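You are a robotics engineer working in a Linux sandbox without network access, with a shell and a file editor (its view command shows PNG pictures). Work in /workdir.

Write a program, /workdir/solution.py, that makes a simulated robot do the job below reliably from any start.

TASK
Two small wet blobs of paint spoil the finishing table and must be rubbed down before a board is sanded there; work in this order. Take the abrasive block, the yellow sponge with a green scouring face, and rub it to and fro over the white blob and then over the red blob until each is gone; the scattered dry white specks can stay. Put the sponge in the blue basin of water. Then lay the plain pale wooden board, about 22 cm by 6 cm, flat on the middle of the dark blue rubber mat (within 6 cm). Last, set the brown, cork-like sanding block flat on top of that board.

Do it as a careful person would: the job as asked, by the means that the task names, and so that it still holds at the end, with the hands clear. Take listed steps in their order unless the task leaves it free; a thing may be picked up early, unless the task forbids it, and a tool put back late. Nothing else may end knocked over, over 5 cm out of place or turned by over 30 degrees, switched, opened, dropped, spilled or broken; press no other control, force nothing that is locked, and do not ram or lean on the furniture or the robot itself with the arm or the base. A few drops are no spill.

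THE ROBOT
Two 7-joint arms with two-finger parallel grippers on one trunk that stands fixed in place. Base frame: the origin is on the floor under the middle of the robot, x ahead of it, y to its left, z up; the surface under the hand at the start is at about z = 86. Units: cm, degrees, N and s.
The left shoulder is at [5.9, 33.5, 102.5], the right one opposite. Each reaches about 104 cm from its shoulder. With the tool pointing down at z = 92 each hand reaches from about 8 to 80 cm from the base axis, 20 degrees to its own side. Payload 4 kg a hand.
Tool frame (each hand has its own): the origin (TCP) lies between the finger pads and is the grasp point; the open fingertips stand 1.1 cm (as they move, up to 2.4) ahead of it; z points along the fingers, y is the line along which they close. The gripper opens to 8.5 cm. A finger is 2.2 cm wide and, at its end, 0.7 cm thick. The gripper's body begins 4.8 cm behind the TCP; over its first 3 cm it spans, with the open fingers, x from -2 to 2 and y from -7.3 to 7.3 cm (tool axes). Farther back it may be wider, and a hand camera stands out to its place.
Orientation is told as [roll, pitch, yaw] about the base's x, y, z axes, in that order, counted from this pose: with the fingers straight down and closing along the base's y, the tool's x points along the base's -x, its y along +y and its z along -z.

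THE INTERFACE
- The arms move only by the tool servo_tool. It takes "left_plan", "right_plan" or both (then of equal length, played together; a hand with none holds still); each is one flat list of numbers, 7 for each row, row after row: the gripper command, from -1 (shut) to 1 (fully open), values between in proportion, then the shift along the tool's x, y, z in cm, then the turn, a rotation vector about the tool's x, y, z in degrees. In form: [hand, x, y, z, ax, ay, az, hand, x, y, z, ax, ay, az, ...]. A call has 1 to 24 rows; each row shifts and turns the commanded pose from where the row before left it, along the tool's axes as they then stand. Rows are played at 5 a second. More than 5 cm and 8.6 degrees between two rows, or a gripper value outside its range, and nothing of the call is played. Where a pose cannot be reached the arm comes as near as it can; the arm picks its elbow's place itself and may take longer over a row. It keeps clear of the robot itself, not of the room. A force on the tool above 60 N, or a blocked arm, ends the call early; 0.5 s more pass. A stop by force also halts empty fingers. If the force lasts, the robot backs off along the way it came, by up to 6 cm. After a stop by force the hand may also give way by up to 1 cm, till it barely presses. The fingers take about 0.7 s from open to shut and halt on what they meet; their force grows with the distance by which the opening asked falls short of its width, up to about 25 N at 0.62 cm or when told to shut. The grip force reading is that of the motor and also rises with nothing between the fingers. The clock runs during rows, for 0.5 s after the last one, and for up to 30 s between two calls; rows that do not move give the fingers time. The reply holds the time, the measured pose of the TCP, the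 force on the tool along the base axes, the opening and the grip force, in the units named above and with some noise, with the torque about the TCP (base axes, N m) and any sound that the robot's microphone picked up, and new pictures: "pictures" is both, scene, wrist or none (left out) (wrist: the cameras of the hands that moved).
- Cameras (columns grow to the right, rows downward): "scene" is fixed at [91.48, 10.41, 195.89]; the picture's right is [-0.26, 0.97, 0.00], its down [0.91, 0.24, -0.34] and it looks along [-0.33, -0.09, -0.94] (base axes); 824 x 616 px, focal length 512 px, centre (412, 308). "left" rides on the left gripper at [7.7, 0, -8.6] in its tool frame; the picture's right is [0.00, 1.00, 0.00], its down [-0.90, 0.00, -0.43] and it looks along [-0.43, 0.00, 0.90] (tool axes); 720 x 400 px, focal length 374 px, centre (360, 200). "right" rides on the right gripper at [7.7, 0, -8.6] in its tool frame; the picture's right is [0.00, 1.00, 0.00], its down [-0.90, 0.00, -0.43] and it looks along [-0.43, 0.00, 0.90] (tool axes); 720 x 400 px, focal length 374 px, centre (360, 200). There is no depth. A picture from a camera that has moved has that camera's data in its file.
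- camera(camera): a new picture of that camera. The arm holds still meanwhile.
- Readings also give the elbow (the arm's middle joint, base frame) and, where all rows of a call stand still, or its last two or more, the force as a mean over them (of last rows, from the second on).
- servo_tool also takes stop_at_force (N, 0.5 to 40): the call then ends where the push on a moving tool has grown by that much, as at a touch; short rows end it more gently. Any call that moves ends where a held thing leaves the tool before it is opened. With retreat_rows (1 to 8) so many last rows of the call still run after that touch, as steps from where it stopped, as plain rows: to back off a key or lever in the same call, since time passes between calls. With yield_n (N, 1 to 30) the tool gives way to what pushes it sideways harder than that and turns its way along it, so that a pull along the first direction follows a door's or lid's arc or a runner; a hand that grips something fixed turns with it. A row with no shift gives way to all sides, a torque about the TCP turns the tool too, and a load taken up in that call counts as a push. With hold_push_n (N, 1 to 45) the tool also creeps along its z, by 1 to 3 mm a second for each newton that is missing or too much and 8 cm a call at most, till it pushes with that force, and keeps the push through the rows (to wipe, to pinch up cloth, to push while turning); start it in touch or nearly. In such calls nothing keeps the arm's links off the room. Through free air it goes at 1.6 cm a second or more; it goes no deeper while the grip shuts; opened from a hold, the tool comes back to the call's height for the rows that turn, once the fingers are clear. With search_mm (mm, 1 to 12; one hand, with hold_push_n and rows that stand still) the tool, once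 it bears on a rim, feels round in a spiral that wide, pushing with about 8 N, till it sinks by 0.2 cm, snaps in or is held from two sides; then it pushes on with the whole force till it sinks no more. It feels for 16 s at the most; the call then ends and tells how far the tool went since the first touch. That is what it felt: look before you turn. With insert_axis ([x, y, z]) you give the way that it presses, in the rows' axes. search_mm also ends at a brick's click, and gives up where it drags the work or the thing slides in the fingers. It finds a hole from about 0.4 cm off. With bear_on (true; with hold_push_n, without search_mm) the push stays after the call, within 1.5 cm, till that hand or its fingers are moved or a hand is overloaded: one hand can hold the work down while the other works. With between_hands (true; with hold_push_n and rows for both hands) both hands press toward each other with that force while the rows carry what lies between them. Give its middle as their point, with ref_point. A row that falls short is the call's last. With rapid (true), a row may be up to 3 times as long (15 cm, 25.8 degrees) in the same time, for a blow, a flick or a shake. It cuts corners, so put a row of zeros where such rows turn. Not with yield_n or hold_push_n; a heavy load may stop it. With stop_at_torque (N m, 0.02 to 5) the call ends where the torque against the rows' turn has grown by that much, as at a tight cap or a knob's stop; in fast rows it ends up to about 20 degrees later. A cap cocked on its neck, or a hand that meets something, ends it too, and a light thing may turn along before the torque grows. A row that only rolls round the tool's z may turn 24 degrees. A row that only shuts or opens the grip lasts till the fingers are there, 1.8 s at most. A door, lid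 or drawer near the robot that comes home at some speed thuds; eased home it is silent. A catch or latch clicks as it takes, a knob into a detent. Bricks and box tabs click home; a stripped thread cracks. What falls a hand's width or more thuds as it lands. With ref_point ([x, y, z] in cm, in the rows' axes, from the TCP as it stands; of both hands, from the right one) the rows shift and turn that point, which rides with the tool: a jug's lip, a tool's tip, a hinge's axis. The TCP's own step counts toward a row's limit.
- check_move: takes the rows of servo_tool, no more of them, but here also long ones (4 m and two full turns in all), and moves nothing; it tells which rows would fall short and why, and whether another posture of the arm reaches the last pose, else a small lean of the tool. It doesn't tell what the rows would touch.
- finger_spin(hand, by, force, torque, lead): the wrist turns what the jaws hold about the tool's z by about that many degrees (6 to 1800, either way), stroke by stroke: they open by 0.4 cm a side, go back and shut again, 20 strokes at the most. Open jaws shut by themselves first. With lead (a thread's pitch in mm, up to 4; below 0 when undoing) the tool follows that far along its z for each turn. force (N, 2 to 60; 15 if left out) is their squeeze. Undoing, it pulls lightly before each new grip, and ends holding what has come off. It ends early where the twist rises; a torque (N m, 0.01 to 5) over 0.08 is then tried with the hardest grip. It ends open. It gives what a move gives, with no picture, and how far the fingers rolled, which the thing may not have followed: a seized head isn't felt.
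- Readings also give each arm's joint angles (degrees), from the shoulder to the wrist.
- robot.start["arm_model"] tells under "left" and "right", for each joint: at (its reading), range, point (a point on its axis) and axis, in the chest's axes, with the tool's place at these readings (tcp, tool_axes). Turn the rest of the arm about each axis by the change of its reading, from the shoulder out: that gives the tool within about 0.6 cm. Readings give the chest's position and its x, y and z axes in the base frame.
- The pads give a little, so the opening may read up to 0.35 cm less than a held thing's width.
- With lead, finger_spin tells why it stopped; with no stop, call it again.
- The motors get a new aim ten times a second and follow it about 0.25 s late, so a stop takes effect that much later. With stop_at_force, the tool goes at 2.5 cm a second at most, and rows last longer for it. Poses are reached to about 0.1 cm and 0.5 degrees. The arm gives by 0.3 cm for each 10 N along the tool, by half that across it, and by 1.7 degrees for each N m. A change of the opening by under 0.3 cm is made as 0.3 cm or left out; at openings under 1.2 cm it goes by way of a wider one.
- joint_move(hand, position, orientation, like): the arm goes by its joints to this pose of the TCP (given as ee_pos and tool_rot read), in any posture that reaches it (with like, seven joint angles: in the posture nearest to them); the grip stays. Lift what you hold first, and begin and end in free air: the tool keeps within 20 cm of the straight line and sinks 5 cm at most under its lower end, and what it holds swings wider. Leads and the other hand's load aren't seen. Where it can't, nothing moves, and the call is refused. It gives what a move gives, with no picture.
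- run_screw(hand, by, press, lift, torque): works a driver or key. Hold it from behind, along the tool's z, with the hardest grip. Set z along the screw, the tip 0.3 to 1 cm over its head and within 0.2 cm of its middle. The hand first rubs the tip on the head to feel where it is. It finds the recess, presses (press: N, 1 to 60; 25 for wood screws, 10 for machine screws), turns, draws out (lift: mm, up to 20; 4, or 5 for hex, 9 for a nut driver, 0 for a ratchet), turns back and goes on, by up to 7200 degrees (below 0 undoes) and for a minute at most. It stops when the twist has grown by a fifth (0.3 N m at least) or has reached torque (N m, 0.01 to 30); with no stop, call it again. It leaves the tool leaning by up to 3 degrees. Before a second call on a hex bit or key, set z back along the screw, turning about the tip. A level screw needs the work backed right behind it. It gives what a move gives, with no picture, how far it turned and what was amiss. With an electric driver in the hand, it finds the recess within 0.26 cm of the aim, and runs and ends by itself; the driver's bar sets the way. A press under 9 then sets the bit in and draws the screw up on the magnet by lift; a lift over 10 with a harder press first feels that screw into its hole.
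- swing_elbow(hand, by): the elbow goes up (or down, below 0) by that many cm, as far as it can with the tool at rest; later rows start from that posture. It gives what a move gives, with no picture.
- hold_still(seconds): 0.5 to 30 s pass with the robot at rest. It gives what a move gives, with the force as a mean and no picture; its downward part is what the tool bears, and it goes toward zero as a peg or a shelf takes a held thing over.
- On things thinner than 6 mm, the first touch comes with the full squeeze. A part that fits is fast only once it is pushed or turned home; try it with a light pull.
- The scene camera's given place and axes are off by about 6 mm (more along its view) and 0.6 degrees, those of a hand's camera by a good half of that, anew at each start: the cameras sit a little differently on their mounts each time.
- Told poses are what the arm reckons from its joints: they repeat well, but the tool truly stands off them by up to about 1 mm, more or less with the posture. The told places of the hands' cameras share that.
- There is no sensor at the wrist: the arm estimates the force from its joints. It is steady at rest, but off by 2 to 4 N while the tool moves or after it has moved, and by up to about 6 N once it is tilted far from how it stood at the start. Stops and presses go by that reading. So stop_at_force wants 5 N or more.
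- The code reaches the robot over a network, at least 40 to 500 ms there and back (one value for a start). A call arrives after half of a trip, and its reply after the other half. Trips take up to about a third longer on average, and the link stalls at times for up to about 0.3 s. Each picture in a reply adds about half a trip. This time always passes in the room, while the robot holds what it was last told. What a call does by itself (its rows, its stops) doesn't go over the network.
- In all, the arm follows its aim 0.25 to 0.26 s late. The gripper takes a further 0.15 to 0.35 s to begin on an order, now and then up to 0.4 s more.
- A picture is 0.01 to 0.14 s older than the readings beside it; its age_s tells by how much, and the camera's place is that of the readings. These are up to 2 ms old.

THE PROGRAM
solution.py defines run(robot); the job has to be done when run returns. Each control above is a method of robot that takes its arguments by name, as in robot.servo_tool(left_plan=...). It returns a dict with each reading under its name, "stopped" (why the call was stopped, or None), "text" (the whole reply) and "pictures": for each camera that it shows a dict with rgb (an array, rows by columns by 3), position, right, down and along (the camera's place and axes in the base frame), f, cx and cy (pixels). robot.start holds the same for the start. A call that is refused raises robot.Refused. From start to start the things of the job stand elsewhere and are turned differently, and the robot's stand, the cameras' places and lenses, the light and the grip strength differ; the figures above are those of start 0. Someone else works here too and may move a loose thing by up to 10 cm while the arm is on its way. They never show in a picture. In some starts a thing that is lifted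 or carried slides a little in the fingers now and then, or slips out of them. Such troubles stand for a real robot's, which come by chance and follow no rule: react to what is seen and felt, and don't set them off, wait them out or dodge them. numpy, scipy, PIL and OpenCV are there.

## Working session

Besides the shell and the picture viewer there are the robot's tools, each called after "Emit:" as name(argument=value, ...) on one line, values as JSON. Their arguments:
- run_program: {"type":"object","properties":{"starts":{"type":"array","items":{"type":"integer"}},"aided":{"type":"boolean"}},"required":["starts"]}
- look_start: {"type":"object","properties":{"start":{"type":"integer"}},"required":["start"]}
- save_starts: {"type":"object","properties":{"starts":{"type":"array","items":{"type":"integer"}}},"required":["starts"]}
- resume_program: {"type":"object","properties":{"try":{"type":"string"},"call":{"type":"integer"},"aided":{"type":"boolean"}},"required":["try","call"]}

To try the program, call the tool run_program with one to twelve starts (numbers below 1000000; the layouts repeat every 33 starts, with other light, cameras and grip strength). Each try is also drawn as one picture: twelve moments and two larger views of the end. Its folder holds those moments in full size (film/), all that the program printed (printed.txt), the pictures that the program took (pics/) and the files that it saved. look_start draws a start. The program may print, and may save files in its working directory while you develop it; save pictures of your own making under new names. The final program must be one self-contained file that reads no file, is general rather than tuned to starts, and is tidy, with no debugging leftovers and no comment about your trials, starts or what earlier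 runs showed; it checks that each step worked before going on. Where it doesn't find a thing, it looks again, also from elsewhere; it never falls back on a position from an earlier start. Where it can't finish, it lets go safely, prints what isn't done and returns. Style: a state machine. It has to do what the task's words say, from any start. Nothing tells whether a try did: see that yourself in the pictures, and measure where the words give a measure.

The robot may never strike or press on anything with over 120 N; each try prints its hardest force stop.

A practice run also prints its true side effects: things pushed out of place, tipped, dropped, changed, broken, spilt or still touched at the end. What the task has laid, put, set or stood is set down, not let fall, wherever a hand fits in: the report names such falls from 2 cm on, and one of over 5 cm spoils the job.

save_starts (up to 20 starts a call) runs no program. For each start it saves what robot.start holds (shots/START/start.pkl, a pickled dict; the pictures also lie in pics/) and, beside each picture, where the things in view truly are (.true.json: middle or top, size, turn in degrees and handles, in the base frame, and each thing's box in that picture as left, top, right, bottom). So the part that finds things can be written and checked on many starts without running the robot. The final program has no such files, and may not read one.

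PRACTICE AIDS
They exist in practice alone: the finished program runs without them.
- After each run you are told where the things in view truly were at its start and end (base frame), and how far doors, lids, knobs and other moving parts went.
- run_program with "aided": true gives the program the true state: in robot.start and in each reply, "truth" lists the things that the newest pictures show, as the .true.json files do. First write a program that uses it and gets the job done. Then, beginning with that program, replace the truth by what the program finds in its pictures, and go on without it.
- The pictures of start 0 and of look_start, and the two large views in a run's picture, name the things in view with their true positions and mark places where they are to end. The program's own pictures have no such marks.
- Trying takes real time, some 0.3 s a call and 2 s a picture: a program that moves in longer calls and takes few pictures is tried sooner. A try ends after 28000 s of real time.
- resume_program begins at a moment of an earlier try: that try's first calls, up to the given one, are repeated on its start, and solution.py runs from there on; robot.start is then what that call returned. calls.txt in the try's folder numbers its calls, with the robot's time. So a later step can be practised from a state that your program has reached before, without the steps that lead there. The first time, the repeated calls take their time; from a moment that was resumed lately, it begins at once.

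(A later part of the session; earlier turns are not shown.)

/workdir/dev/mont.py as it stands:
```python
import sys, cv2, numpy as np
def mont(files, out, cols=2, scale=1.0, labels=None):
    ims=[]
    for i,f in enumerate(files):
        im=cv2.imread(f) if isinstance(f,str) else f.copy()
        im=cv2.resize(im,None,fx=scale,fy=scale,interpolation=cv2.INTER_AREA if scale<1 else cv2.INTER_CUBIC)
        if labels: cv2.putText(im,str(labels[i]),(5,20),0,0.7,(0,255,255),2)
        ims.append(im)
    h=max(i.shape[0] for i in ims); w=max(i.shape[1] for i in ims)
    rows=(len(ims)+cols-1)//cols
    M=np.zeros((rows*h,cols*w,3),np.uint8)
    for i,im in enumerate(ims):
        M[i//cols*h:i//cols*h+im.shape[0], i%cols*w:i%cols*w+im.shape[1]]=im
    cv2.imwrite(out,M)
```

View /workdir/view/m12.png

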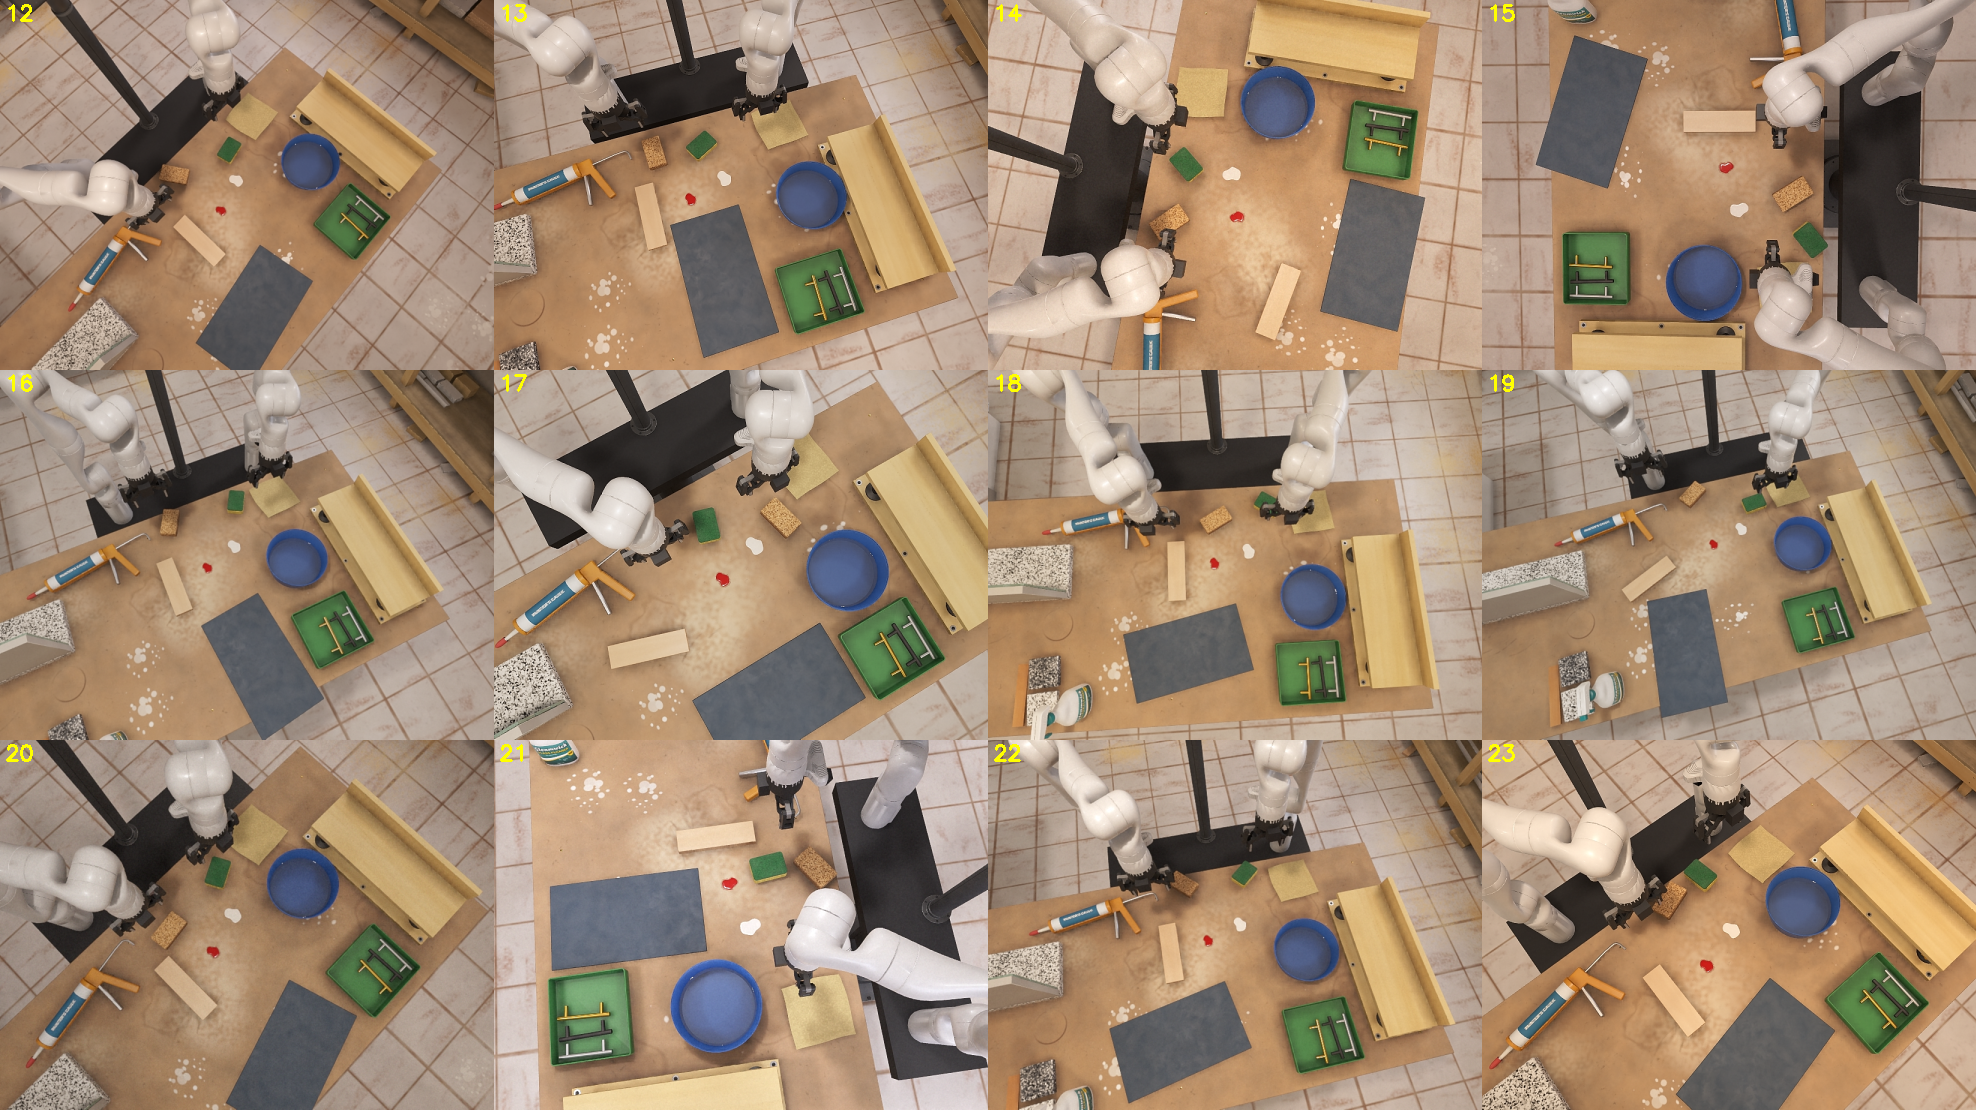

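View /workdir/view/m24.png

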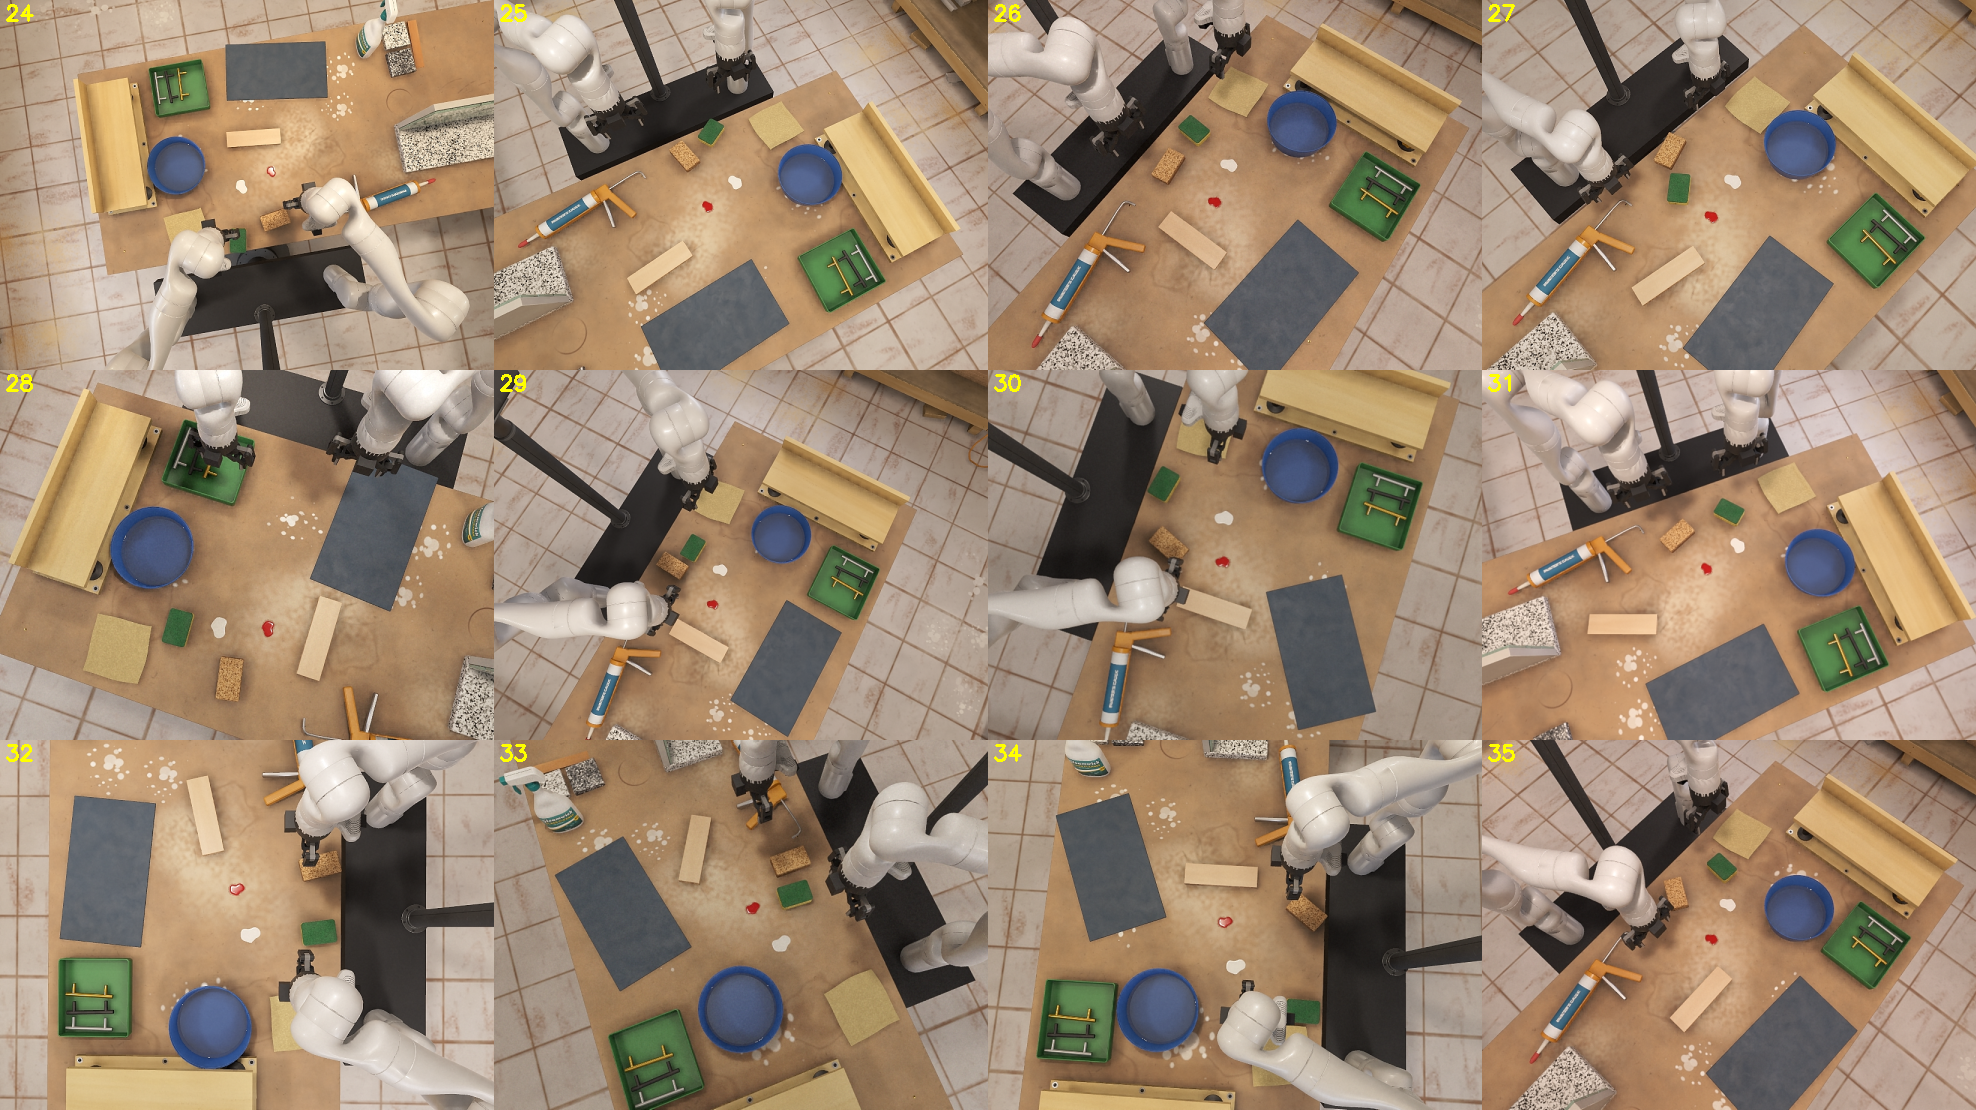

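Emit:
look_start(start=28)

```text
t: 0.0
left_ee_pos: [36.35, 9.64, 118.65]
left_tool_rot: [0.0, 0.0, 0.0]
left_wrist_force: [0.0, 0.0, 0.0]
left_wrist_torque: [0.0, 0.0, 0.0]
left_opening: 8.5
left_grip_force: 0.1
left_joint angles: [36.2, 10.2, -1.6, 69.4, 0.3, 100.5, 142.3]
left_elbow: [12.29, 29.1, 143.91]
right_ee_pos: [41.73, -19.36, 113.23]
right_tool_rot: [-0.1, -0.1, 0.0]
right_wrist_force: [0.0, 0.0, 0.0]
right_wrist_torque: [0.0, 0.0, 0.0]
right_opening: 8.5
right_grip_force: 0.1
right_joint angles: [-19.0, 15.4, -54.0, 79.2, 12.5, 91.5, 146.4]
right_elbow: [15.79, -37.19, 143.19]
chest position: [-0.01, -0.0, 102.49]
chest axes: [[1.0, 0.0, 0.0], [0.0, 1.0, 0.0], [0.0, 0.0, 1.0]]
pictures: runs/003_start28/pics/000_scene.png, runs/003_start28/pics/000_right.png, runs/003_start28/pics/000_left.png
```

```bash
cd /workdir; cat > dev/t1.py <<'E'
import json,pickle,sys,numpy as np
np.set_printoptions(precision=1,suppress=True,linewidth=200)
for i in list(range(0,40,3))+[28]:
    s=pickle.load(open(f'shots/{i}/start.pkl','rb'))
    P=s['pictures']
    print(i,s['chest position'],s['left_ee_pos'],s['right_ee_pos'],s['left_tool_rot'],'cam',P['scene']['position'],P['scene']['f'],P['scene']['rgb'].shape[:2],P['left']['f'],P['left']['rgb'].shape[:2],P['left']['position']-s['left_ee_pos'], s['arm_model']['left']['point'][0])
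E
python3 dev/t1.py; ls; ls runs; which python3; python3 -V
```

```text
0 [0.01, 0.0, 102.48] [40.11, 22.48, 117.36] [34.84, -14.26, 116.8] [0.0, -0.1, -0.1] cam [ 91.5  10.4 195.9] 512.1 (616, 824) 374.0 (400, 720) [-7.7 -0.   8.5] [6.0, 33.0, -12.84]
3 [-0.0, 0.0, 102.49] [32.87, 18.36, 122.8] [44.5, -11.57, 113.23] [0.0, 0.0, 0.0] cam [ 75.6 -10.9 202.5] 581.8 (616, 824) 374.0 (400, 720) [-7.8  0.   8.6] [6.0, 33.0, -12.84]
6 [0.01, 0.04, 102.48] [36.36, 9.54, 119.21] [40.73, -21.35, 117.49] [0.0, 0.0, 0.0] cam [ 74.1 -17.9 200.3] 524.0 (616, 824) 374.0 (400, 720) [-7.6 -0.   8.6] [6.0, 33.0, -12.84]
9 [0.01, -0.01, 102.46] [37.13, 6.0, 118.31] [32.08, -19.55, 119.42] [0.1, 0.0, -0.1] cam [ 98.6 -10.9 200.2] 486.0 (616, 824) 374.0 (400, 720) [-7.7 -0.   8.6] [6.0, 33.0, -12.84]
12 [-0.0, 0.01, 102.47] [34.94, 13.91, 121.41] [40.57, -21.67, 115.95] [0.0, 0.0, -0.1] cam [ 68.2 -12.4 202.9] 494.5 (616, 824) 374.0 (400, 720) [-7.6  0.1  8.6] [6.0, 33.0, -12.84]
15 [-0.0, 0.0, 102.46] [42.98, 16.23, 113.12] [41.59, -19.64, 113.14] [0.0, 0.0, 0.0] cam [ 49.3  -7.9 209.9] 667.5 (616, 824) 374.0 (400, 720) [-7.7  0.   8.6] [6.0, 33.0, -12.84]
18 [-0.0, 0.0, 102.47] [41.58, 19.61, 113.16] [42.4, -17.78, 113.15] [0.0, 0.0, 0.0] cam [ 69.4   3.6 200.7] 517.4 (616, 824) 374.0 (400, 720) [-7.6 -0.   8.6] [6.0, 33.0, -12.84]
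21 [-0.0, -0.0, 102.48] [43.51, 14.76, 113.16] [41.39, -20.03, 113.13] [0.0, 0.0, 0.1] cam [ 55.   26.2 201.6] 720.0 (616, 824) 374.0 (400, 720) [-7.7 -0.1  8.6] [6.0, 33.0, -12.84]
24 [-0.02, -0.01, 102.47] [36.42, 9.41, 118.34] [41.55, -19.48, 113.13] [0.0, -0.1, -0.1] cam [ 45.3  -2.6 207.1] 494.2 (616, 824) 374.0 (400, 720) [-7.8 -0.   8.5] [6.0, 33.0, -12.84]
27 [-0.03, 0.01, 102.48] [36.46, 9.36, 117.08] [38.24, -25.51, 115.65] [-0.1, -0.1, -0.1] cam [ 87.3 -29.4 231.3] 786.1 (616, 824) 374.0 (400, 720) [-7.8  0.   8.6] [6.0, 33.0, -12.84]
30 [0.0, 0.01, 102.48] [41.88, 19.02, 113.19] [41.75, -19.36, 113.16] [0.0, 0.0, 0.1] cam [ 56.4 -14.  208.3] 658.4 (616, 824) 374.0 (400, 720) [-7.6  0.   8.6] [6.0, 33.0, -12.84]
33 [0.0, 0.0, 102.47] [34.91, 14.03, 119.16] [43.23, -15.76, 113.17] [0.0, 0.0, -0.1] cam [ 64.4  29.8 198.7] 652.4 (616, 824) 374.0 (400, 720) [-7.6  0.1  8.6] [6.0, 33.0, -12.84]
36 [-0.01, 0.01, 102.49] [41.63, 19.55, 113.19] [44.84, -10.12, 113.15] [0.0, -0.1, 0.0] cam [ 73.3  -4.9 204.1] 555.3 (616, 824) 374.0 (400, 720) [-7.7 -0.1  8.5] [6.0, 33.0, -12.84]
39 [-0.01, -0.01, 102.5] [42.3, 17.96, 113.18] [40.81, -21.26, 115.21] [0.0, 0.0, -0.1] cam [ 92.7 -10.6 195.4] 522.5 (616, 824) 374.0 (400, 720) [-7.7 -0.1  8.6] [6.0, 33.0, -12.84]
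28 [-0.01, -0.0, 102.49] [36.35, 9.64, 118.65] [41.73, -19.36, 113.23] [0.0, 0.0, 0.0] cam [ 74.6  -0.8 203.2] 696.6 (616, 824) 374.0 (400, 720) [-7.8  0.   8.6] [6.0, 33.0, -12.84]
dev
pics
runs
shots
start0
view
003_start28
/bin/python3
Python 3.13.15
```

```bash
cd /workdir; cat > dev/base.py <<'E'
import numpy as np, cv2, time
from scipy.spatial.transform import Rotation as Rot
np.set_printoptions(precision=2,suppress=True,linewidth=200)
R0=np.diag([-1.,1,-1])
def pose(r,h): return np.array(r[h+'_ee_pos'],float), Rot.from_euler('xyz',r[h+'_tool_rot'],degrees=True).as_matrix()@R0
def tool(heading,tilt=0):
    # camera side faces `heading`; fingers lean toward heading by tilt
    return Rot.from_euler('z',heading+180,degrees=True).as_matrix()@Rot.from_euler('y',tilt,degrees=True).as_matrix()@R0
def rows(p0,Ra,way,g,step=4.0,turn=8.0):
    out=[];p,R=p0,Ra
    for p1,R1 in way:
        p1=np.array(p1,float)
        rv=Rot.from_matrix(R.T@R1).as_rotvec(degrees=True)
        n=max(1,int(np.ceil(max(np.linalg.norm(p1-p)/step,np.linalg.norm(rv)/turn))))
        d=(p1-p)/n; dR=Rot.from_rotvec(rv/n,degrees=True).as_matrix()
        for i in range(n):
            out.append([g,*(R.T@d),*(rv/n)]); R=R@dR
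        p=p1
    return out
class A:
    def __init__(s,robot): s.rb=robot; s.r=robot.start; s.g={'left':1,'right':1}
    def show(s,h,tag=''):
        r=s.r; print(tag,'t',r['t'],r[h+'_ee_pos'],r[h+'_tool_rot'],'F',r[h+'_wrist_force'],'op',r[h+'_opening'],r[h+'_grip_force'],'q',r[h+'_joint angles'],'el',r[h+'_elbow'],r['stopped'])
    def play(s,h,rw,pictures=None,**k):
        for i in range(0,len(rw),24):
            kk=dict(k)
            if pictures and i+24>=len(rw): kk['pictures']=pictures
            s.r=s.rb.servo_tool(**{h+'_plan':[float(x) for r in rw[i:i+24] for x in r]},**kk)
            if s.r['stopped']: break
        return s.r
    def move(s,h,way,step=4.0,turn=8.0,**k):
        return s.play(h,rows(*pose(s.r,h),way,s.g[h],step,turn),**k)
    def grip(s,h,g,n=1,**k):
        s.g[h]=g; return s.play(h,[[g,0,0,0,0,0,0]]*n,**k)
def backproj(c,uv,z):
    uv=np.asarray(uv,float)
    d=c['along']+((uv[...,0:1]-c['cx'])*c['right']+(uv[...,1:2]-c['cy'])*c['down'])/c['f']
    return c['position']+d*((z-c['position'][2])/d[...,2:3])
E
cat > dev/e1.py <<'E'
def run(robot):
    a=A(robot); T={t['name']:t for t in robot.start['truth']} if isinstance(robot.start.get('truth'),list) else None
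    print(str(robot.start.get('truth'))[:300])
    h='left'
    sp=np.array([37.1,2.9]); 
    c=robot.start['pictures']['scene']
    W=backproj(c,[479,291],86); Rd=backproj(c,[419,293],86); print(W,Rd)
    R=tool(176,0)
    a.move('right',[([35,-40,117],tool(180))]); a.show('right')
    a.move(h,[([*sp,105],R)],pictures='both'); a.show(h,'above')
    a.move(h,[([*sp,92],R)],pictures='wrist'); a.show(h,'above')
    r=a.move(h,[([*sp,88.8],R)],step=1); a.show(h,'down')
    for w in (6.4,5.8,5.2,4.6):
        r=a.grip(h,w/8.5*2-1); a.show(h,'grip')
    print(r['text'])
    a.move(h,[([*sp,95],R)],step=2,pictures='wrist'); a.show(h,'lift')
    a.move(h,[([W[0],W[1],92],R)],pictures='both'); a.show(h,'over')
    r=a.move(h,[([W[0],W[1],87.5],R)],step=0.3,stop_at_force=6); a.show(h,'touch'); print(r['text'])
    a.r=robot.hold_still(seconds=0.5); a.show(h,'still')
    for k in range(3):
        p,_=pose(a.r,h)
        rw=[[a.g[h],s*1.5,0,0,0,0,0] for s in ([1,1,-1,-1,-1,-1,1,1]*3)]
        r=a.play(h,rw,hold_push_n=6,pictures='wrist'); a.show(h,'rub'); print(r['text'][:1000] if k==0 else '')
        p,_=pose(a.r,h)
        a.move(h,[(p+[0,0,4],R),(p+[-8,0,8],R)],pictures='both'); a.show(h,'look')
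        a.move(h,[(p+[0,0,3],R)]); 
        r=a.move(h,[([W[0],W[1],87.5],R)],step=0.3,stop_at_force=6); a.show(h,'touch')
    p,_=pose(a.r,h)
    a.move(h,[(p+[0,0,14],R)])
    B=[63.9,28.3]
    a.move(h,[([*B,103],R)],pictures='both'); a.show(h,'basin')
    r=a.move(h,[([*B,93],R)],step=1,pictures='wrist'); a.show(h,'basin')
    r=a.move(h,[([*B,88],R)],step=.4,stop_at_force=6,pictures='wrist'); a.show(h,'basin')
    a.grip(h,0.8,pictures='wrist'); a.show(h,'rel')
    a.move(h,[([*B,110],R)],step=2,pictures='both'); a.show(h,'up')
    # far reach
    h='right'
    p,Rr=pose(a.r,h)
    for way in ([([55,-30,110],tool(90,0)),([65,-25,110],tool(10,20)),([95,-15,92],tool(10,55))],[([55,-30,110],tool(-90,0)),([65,-25,110],tool(10,20)),([95,-15,92],tool(10,55))]):
        rw=rows(p,Rr,way,1,100,100)
        r=robot.check_move(right_plan=[float(x) for q in rw for x in q]); print({k:v for k,v in r.items() if k!='pictures'})
E
cat dev/base.py dev/e1.py > solution.py
```

```text
(no output)
```

Emit:
run_program(starts=[0], aided=true)

```text
start 0: the program ran to its end; ended at 89 s after 32 calls; force stops 0; side effects: none; picture: runs/004_start0/film.png
truly, at the start (base frame, cm): grout sponge middle [37.1, 2.9, 87.6]; water basin middle [63.9, 28.3, 90.0], turned -4.0 degrees; maple offcut middle [59.8, -21.8, 86.9], turned -120.0 degrees; sanding mat middle [87.0, -11.5, 86.2], turned 102.0 degrees; sanding block middle [34.2, -7.4, 87.5], turned 0.0 degrees; caulking gun trigger middle [37.5, -30.4, 87.8], turned to -0.0 degrees (shut 0.0, open 20.0); tack cloth middle [31.8, 39.6, 86.3], its own corners [[39.0, 48.6, 86.4], [23.4, 46.9, 86.3], [24.8, 31.2, 86.3], [40.4, 32.9, 86.4]], 100% lying open; caulking gun middle [36.3, -36.3, 88.1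], turned 10.0 degrees
truly, at the end (base frame, cm): grout sponge middle [63.9, 28.3, 88.0]; water basin middle [63.9, 28.3, 90.0], turned -4.0 degrees; maple offcut middle [59.8, -21.8, 86.9], turned -120.0 degrees; sanding mat middle [87.0, -11.5, 86.2], turned 102.0 degrees; sanding block middle [34.2, -7.4, 87.5], turned 0.0 degrees; caulking gun middle [36.3, -36.3, 88.1], turned 10.0 degrees; caulking gun trigger middle [37.5, -30.4, 87.8], turned to -0.0 degrees (shut 0.0, open 20.0); nozzle cap middle [34.9, -59.9, 88.8], turned 10.0 degrees; pull tray middle [90.0, 33.0, 88.0], turned 180.0 degrees; short brass bar pull middle [92.2, 31.4, 86.9], turned 177.0 degrees; plinth frame middle [70.1, 61.9, 95.9], turned to -1.0 degrees (shut -1.0, open 1.0); short black bar pull middle [92.1, 36.3, 86.9], turned -179.0 degrees; short nickel bar pull middle [92.2, 41.0, 86.9], turned 179.0 degrees; tack cloth middle [31.8, 39.6, 86.3], its own corners [[39.0, 48.6, 86.4], [23.4, 46.9, 86.3], [24.8, 31.2, 86.3], [40.4, 32.9, 86.4]], 100% lying open; leveling leg screw middle [90.0, 56.0, 91.1], turned to -360.0 degrees (shut -432.0, open 432.0)
truly, parts that move: caulking gun trigger turns from 0 (shut) to 20 (open) degrees: -0 at the start, -0 to -0 on the way, -0 at the end; plinth frame turns from -1 (shut) to 1 (open) degrees: -1 at the start, -1 to -1 on the way, -1 at the end; leveling leg screw turns from -432 (shut) to 432 (open) degrees: -360 at the start, -360 to -360 on the way, -360 at the end
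 posture of the arm reaches the last pose)', 'truth': [{'name': 'grout sponge', 'centre': [63.9, 28.3, 88.0], 'corners': [[68.2, 24.9, 89.3], [68.6, 30.9, 88.1], [59.7, 31.6, 86.7], [59.2, 25.6, 88.1]], 'top_z': 89.6}, {'name': 'water basin', 'centre': [63.9, 28.3, 90.0], 'size': [22.4, 21.8, 8.1], 'yaw': -4.0, 'tilt': 0, 'foot_top_z': [86.0, 94.1]}, {'name': 'maple offcut', 'centre': [59.8, -21.8, 86.9], 'size': [22.0, 6.4, 1.9], 'yaw': -120.0, 'tilt': 0, 'foot_top_z': [86.0, 87.9]}, {'name': 'sanding mat', 'centre': [87.0, -11.5, 86.2], 'size': [42.0, 24.0, 0.4], 'yaw': 102.0, 'tilt': 0, 'foot_top_z': [86.0, 86.4]}, {'name': 'sanding block', 'centre': [34.2, -7.4, 87.5], 'size': [11.0, 6.2, 3.0], 'yaw': 0.0, 'tilt': 0, 'foot_top_z': [86.0, 89.0]}, {'name': 'caulking gun', 'centre': [36.3, -36.3, 88.1], 'size': [5.4, 16.5, 46.5], 'yaw': 10.0, 'tilt': 90, 'foot_top_z': [84.4, 91.8], 'handles': [[36.8, -25.1, 87.8]]}, {'name': 'caulking gun trigger', 'centre': [37.5, -30.4, 87.8], 'handles': [[39.8, -30.5, 87.6]], 'moves': 'turns', 'axis': [0.12, 0.02, 0.99], 'pivot': [31.5, -30.1, 88.6], 'now': -0.0, 'shut_open': [0.0, 20.0]}, {'name': 'nozzle cap', 'centre': [34.9, -59.9, 88.8], 'size': [1.6, 1.6, 3.4], 'yaw': 10.0, 'tilt': 90, 'foot_top_z': [87.9, 89.7]}, {'name': 'pull tray', 'centre': [90.0, 33.0, 88.0], 'size': [20.0, 22.0, 4.0], 'yaw': 180.0, 'tilt': 0, 'foot_top_z': [86.0, 90.0]}, {'name': 'short brass bar pull', 'centre': [92.2, 31.4, 86.9], 'size': [13.6, 3.8, 1.2], 'yaw': 177.0, 'tilt': 1, 'foot_top_z': [86.3, 87.6]}, {'name': 'plinth frame', 'centre': [70.1, 61.9, 95.9], 'moves': 'turns', 'axis': [0.0, -1.0, 0.0], 'pivot': [50.0, 60.0, 94.0], 'now': -1.0, 'shut_open': [-1.0, 1.0]}, {'name': 'short black bar pull', 'centre': [92.1, 36.3, 86.9], 'size': [13.6, 3.8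, 1.2], 'yaw': -179.0, 'tilt': 1, 'foot_top_z': [86.3, 87.6]}, {'name': 'short nickel bar pull', 'centre': [92.2, 41.0, 86.9], 'size': [13.6, 3.8, 1.2], 'yaw': 179.0, 'tilt': 1, 'foot_top_z': [86.3, 87.6]}, {'name': 'tack cloth', 'centre': [31.8, 39.6, 86.3], 'corners': [[24.8, 31.2, 86.3], [40.4, 32.9, 86.4], [39.0, 48.6, 86.4], [23.4, 46.9, 86.3]], 'top_z': 86.5, 'own_corners': [[39.0, 48.6, 86.4], [23.4, 46.9, 86.3], [24.8, 31.2, 86.3], [40.4, 32.9, 86.4]], 'lies_open': 1.0}, {'name': 'leveling leg screw', 'centre': [90.0, 56.0, 91.1], 'handles': [[90.0, 56.0, 90.9]], 'moves': 'turns', 'axis': [0.0, 0.0, 1.0], 'pivot': [90.0, 56.0, 86.0], 'now': -360.0, 'shut_open': [-432.0, 432.0]}]}
```

```bash
cd /workdir; ls runs/004_start0 runs/004_start0/pics | head -70; sed "s/'truth'.*//" runs/004_start0/printed.txt | cut -c1-420 | grep -v '^right_\|^chest'
```

```text
runs/004_start0:
calls.txt
film
film.png
pics
printed.txt
solution.py

runs/004_start0/pics:
000_left.json
000_left.png
000_right.json
000_right.png
000_scene.json
000_scene.png
002_left.json
002_left.png
002_scene.json
002_scene.png
003_left.json
003_left.png
011_left.json
011_left.png
012_left.json
012_left.png
012_scene.json
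012_scene.png
016_left.json
016_left.png
018_left.json
018_left.png
018_scene.json
018_scene.png
022_left.json
022_left.png
024_left.json
024_left.png
024_scene.json
024_scene.png
028_left.json
028_left.png
030_left.json
030_left.png
030_scene.json
030_scene.png
035_left.json
035_left.png
035_scene.json
035_scene.png
036_left.json
036_left.png
037_left.json
037_left.png
039_left.json
039_left.png
040_left.json
040_left.png
040_scene.json
040_scene.png
[{'name': 'grout sponge', 'centre': [37.1, 2.9, 87.6], 'corners': [[41.4, -0.4, 88.9], [41.8, 5.6, 86.3], [32.8, 6.2, 86.3], [32.4, 0.2, 87.7]], 'top_z': 89.2}, {'name': 'water basin', 'centre': [63.9, 28.3, 90.0], 'size': [22.4, 21.8, 8.1], 'yaw': -4.0, 'tilt': 0, 'foot_top_z': [86.0, 94.1]}, {'nam
[45.24 14.18 86.  ] [49.27  0.92 86.  ]
 t 3.1 [35.01, -40.03, 117.02] [0.3, -0.1, 0.0] F [0.5, 1.9, -1.3] op 8.52 0.1 q [74.4, -15.4, 68.3, 87.1, 14.1, 98.3, 175.3] el [4.13, -43.41, 143.2] None
above t 6.0 [37.09, 2.91, 104.97] [-0.1, 0.0, -3.9] F [0.5, 0.0, -0.4] op 8.52 0.0 q [18.7, 21.2, -36.5, 84.1, 12.6, 78.8, 128.1] el [20.29, 28.9, 141.8] None
above t 8.2 [37.1, 2.96, 92.0] [0.1, 0.2, -4.3] F [-0.1, -0.8, 0.5] op 8.52 0.1 q [20.4, 28.8, -34.1, 99.0, 18.5, 58.1, 123.1] el [24.9, 26.6, 139.51] None
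down t 11.0 [37.08, 2.84, 88.78] [0.2, -0.3, -3.7] F [0.7, 0.2, 1.3] op 8.52 0.0 q [22.0, 31.3, -32.5, 102.0, 21.0, 52.8, 120.1] el [26.2, 25.5, 138.59] None
grip t 12.7 [37.08, 2.85, 88.79] [0.2, -0.3, -3.7] F [0.8, 0.2, 1.4] op 6.44 0.0 q [22.0, 31.3, -32.5, 102.0, 21.0, 52.8, 120.1] el [26.2, 25.5, 138.59] None
grip t 14.7 [37.07, 2.84, 88.88] [0.2, -0.3, -3.7] F [0.8, -0.4, 2.0] op 5.88 3.1 q [22.0, 31.2, -32.5, 101.9, 20.9, 52.9, 120.1] el [26.2, 25.5, 138.59] None
grip t 16.8 [37.07, 2.82, 88.94] [0.2, -0.3, -3.7] F [-0.6, -0.3, 2.7] op 5.36 5.2 q [22.0, 31.2, -32.6, 101.9, 20.9, 53.0, 120.1] el [26.21, 25.51, 138.7] None
grip t 19.1 [37.12, 2.81, 88.99] [0.1, -0.2, -3.7] F [-0.5, 0.9, 4.5] op 4.84 6.8 q [21.9, 31.2, -32.7, 101.7, 20.8, 53.1, 120.2] el [26.2, 25.61, 138.71] None
t: 19.1
left_ee_pos: [37.12, 2.81, 88.99]
left_tool_rot: [0.1, -0.2, -3.7]
left_wrist_force: [-0.5, 0.9, 4.5]
left_mean force: [-0.66, 0.31, 4.66]
left_wrist_torque: [0.0, -0.05, 0.07]
left_opening: 4.84
left_grip_force: 6.8
left_joint angles: [21.9, 31.2, -32.7, 101.7, 20.8, 53.1, 120.2]
left_elbow: [26.2, 25.61, 138.71]
left joints allow a turn about the tool's z of: [100.0, -360.0]
lift t 21.3 [37.05, 2.92, 94.82] [-0.1, -0.1, -4.2] F [0.3, -0.5, 0.2] op 4.76 5.2 q [19.3, 26.6, -35.7, 96.7, 17.2, 62.1, 124.0] el [23.69, 27.5, 140.3] None
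over t 23.3 [45.26, 14.21, 92.01] [0.1, 0.3, -3.8] F [-0.6, -0.3, -0.2] op 4.76 5.0 q [3.1, 28.8, -32.6, 98.5, 17.7, 58.2, 141.8] el [26.01, 32.6, 139.47] None
touch t 27.4 [45.29, 14.16, 89.05] [-0.2, -0.1, -3.7] F [-1.4, 0.1, 3.6] op 4.8 7.0 q [3.8, 31.1, -31.6, 101.4, 19.7, 53.0, 140.0] el [27.41, 32.2, 138.71] stopped in row 14 (left hand): the force on the tool changed by as much as was asked; the commanded pose now lies on the row's line, as far along as the tool got
t: 27.4
left_ee_pos: [45.29, 14.16, 89.05]
left_tool_rot: [-0.2, -0.1, -3.7]
left_wrist_force: [-1.4, 0.1, 3.6]
left_wrist_torque: [0.05, 0.01, -0.01]
left_opening: 4.8
left_grip_force: 7.0
left_joint angles: [3.8, 31.1, -31.6, 101.4, 19.7, 53.0, 140.0]
left_elbow: [27.41, 32.2, 138.71]
left joints allow a turn about the tool's z of: [80.0, -360.0]
stopped in row 14 (left hand): the force on the tool changed by as much as was asked; the commanded pose now lies on the row's line, as far along as the tool got
still t 28.8 [45.28, 14.19, 89.06] [-0.2, -0.1, -4.2] F [-2.4, -0.2, 4.6] op 4.8 6.3 q [3.7, 31.1, -31.8, 101.4, 19.8, 53.0, 140.4] el [27.38, 32.29, 138.71] None
rub t 34.5 [45.55, 14.11, 88.73] [-0.2, -0.6, -4.2] F [4.3, -1.3, 5.4] op 4.84 6.8 q [2.8, 31.8, -33.2, 101.6, 21.4, 52.4, 139.0] el [27.9, 32.58, 138.39] None
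t: 34.5
left_ee_pos: [45.55, 14.11, 88.73]
left_tool_rot: [-0.2, -0.6, -4.2]
left_wrist_force: [4.3, -1.3, 5.4]
left_wrist_torque: [0.31, 0.06, 0.09]
left_opening: 4.84
left_grip_force: 6.8
left_joint angles: [2.8, 31.8, -33.2, 101.6, 21.4, 52.4, 139.0]
left_elbow: [27.9, 32.58, 138.39]
left joints allow a turn about the tool's z of: [80.0, -360.0]
look t 36.5 [37.29, 14.18, 96.52] [-0.1, 0.3, -3.7] F [-0.5, 0.2, 0.6] op 4.76 5.3 q [-0.7, 17.4, -39.8, 106.4, 12.4, 60.8, 139.7] el [18.2, 33.79, 142.81] None
touch t 42.1 [45.4, 14.15, 88.98] [0.2, 0.1, -4.1] F [-1.3, 0.1, 3.9] op 4.8 7.0 q [2.3, 32.2, -34.4, 100.8, 22.0, 54.0, 138.4] el [28.1, 32.7, 138.3] stopped in row 12 (left hand): the force on the tool changed by as much as was asked; the commanded pose now lies on the row's line, as far along as the tool got
rub t 47.8 [45.71, 14.15, 88.71] [0.1, -0.3, -4.1] F [3.7, 0.2, 5.7] op 4.84 6.9 q [1.5, 32.8, -35.6, 100.9, 23.4, 53.6, 137.2] el [28.5, 33.1, 138.12] None

look t 49.8 [37.4, 14.2, 96.48] [0.0, 0.0, -4.1] F [-0.7, 0.2, -0.3] op 4.76 5.5 q [-2.8, 18.1, -42.9, 106.4, 14.0, 60.8, 138.5] el [18.6, 34.3, 142.59] None
touch t 55.5 [45.45, 14.09, 88.96] [-0.1, -0.1, -3.5] F [-0.4, -0.3, 3.6] op 4.8 7.3 q [0.8, 32.7, -36.7, 100.9, 23.5, 54.1, 136.4] el [28.41, 33.39, 138.11] stopped in row 13 (left hand): the force on the tool changed by as much as was asked; the commanded pose now lies on the row's line, as far along as the tool got
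rub t 61.3 [45.7, 14.15, 88.72] [-0.1, -0.5, -3.5] F [4.3, 1.2, 5.5] op 4.84 7.2 q [0.0, 33.2, -37.8, 101.2, 24.8, 53.6, 135.4] el [28.72, 33.68, 137.92] None

look t 63.2 [37.37, 14.23, 96.58] [0.3, 0.4, -4.1] F [0.6, -1.1, -0.1] op 4.76 5.7 q [-4.2, 19.0, -45.3, 105.9, 15.2, 61.9, 137.1] el [19.22, 34.71, 142.4] None
touch t 69.6 [45.38, 14.09, 88.99] [-0.1, -0.2, -4.0] F [0.4, 0.7, 4.3] op 4.8 6.5 q [-0.6, 33.2, -39.0, 101.1, 25.1, 54.4, 135.4] el [28.69, 33.9, 137.9] stopped in row 13 (left hand): the force on the tool changed by as much as was asked; the commanded pose now lies on the row's line, as far along as the tool got
basin t 74.7 [63.92, 28.35, 102.95] [0.1, -0.1, -4.1] F [-1.0, 1.0, 1.2] op 4.76 5.7 q [-10.6, 43.9, -38.6, 51.9, 25.8, 90.9, 165.3] el [34.3, 38.99, 133.09] None
basin t 78.3 [63.87, 28.16, 93.07] [-0.4, -0.2, -4.1] F [-0.8, -0.5, 0.7] op 4.76 5.7 q [-12.8, 47.2, -37.7, 65.3, 27.3, 75.6, 162.0] el [35.71, 40.39, 131.4] None
basin t 82.0 [63.94, 28.24, 89.35] [0.0, 0.0, -4.0] F [-1.0, 0.5, 2.6] op 4.76 7.1 q [-12.6, 49.4, -36.7, 68.2, 28.6, 71.2, 160.8] el [36.8, 40.61, 130.21] stopped in row 13 (left hand): the force on the tool changed by as much as was asked; the commanded pose now lies on the row's line, as far along as the tool got
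rel t 84.0 [63.9, 28.25, 89.19] [0.0, 0.0, -4.0] F [0.0, 0.2, 0.1] op 7.64 0.2 q [-12.7, 49.4, -36.7, 68.4, 28.7, 70.9, 160.7] el [36.8, 40.62, 130.1] None
up t 87.4 [64.0, 28.2, 109.94] [0.0, 0.0, -4.0] F [-0.8, 0.4, -1.3] op 7.64 0.1 q [-6.4, 44.4, -37.6, 36.3, 26.1, 104.4, 168.5] el [34.9, 36.89, 132.79] None
{'stopped': None, 'text': 'every row is in reach', 'every row is in reach': '', 
{'stopped': None, 'text': 'right hand would fall short: row 1, 2, 3, 4 (row 1: joint 6, 7 at its end (1 is at the shoulder); short by 11.3 cm and 44.0 degrees; another posture of the arm reaches the last pose)', 'right hand would fall short': 'row 1, 2, 3, 4 (row 1: joint 6, 7 at its end (1 is at the shoulder); short by 11.3 cm and 44.0 degrees; another posture of the arm reaches the last pose)', 
```

View /workdir/runs/004_start0/film.png

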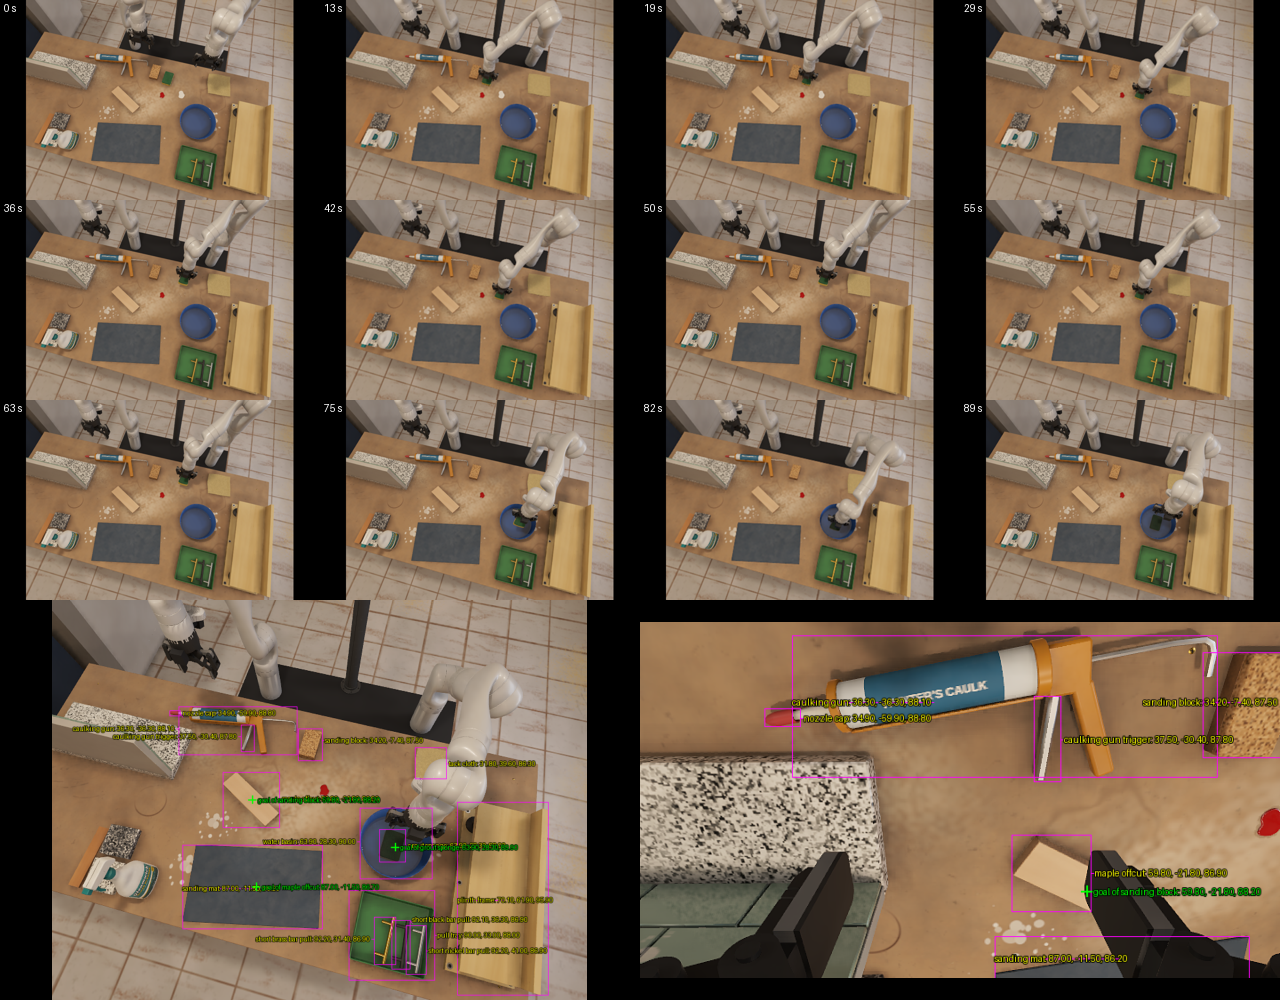

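```bash
cd /workdir; python3 -c "
import sys,cv2; sys.path.insert(0,'dev')
from mont import mont
d='runs/004_start0/pics/'
fs=['002_left','003_left','011_left','016_left','018_left','030_left','035_left','037_left','040_left']
mont([d+f+'.png' for f in fs],'view/a.png',cols=3,scale=0.75,labels=fs)
fs=['012_scene','018_scene','024_scene','040_scene']
mont([cv2.imread(d+f+'.png')[230:400,390:600] for f in fs],'view/b.png',cols=4,scale=2,labels=fs)
"; cat runs/004_start0/calls.txt | cut -c1-150 | head -20
```

```text
1 3.1 s servo_tool
2 6.0 s servo_tool
3 8.2 s servo_tool
4 11.0 s servo_tool
5 12.7 s servo_tool
6 14.7 s servo_tool
7 16.8 s servo_tool
8 19.1 s servo_tool
9 21.3 s servo_tool
10 23.3 s servo_tool
11 27.4 s servo_tool
12 28.8 s hold_still
13 34.5 s servo_tool
14 36.5 s servo_tool
15 38.7 s servo_tool
16 42.1 s servo_tool
17 47.8 s servo_tool
18 49.8 s servo_tool
19 51.9 s servo_tool
20 55.5 s servo_tool
```

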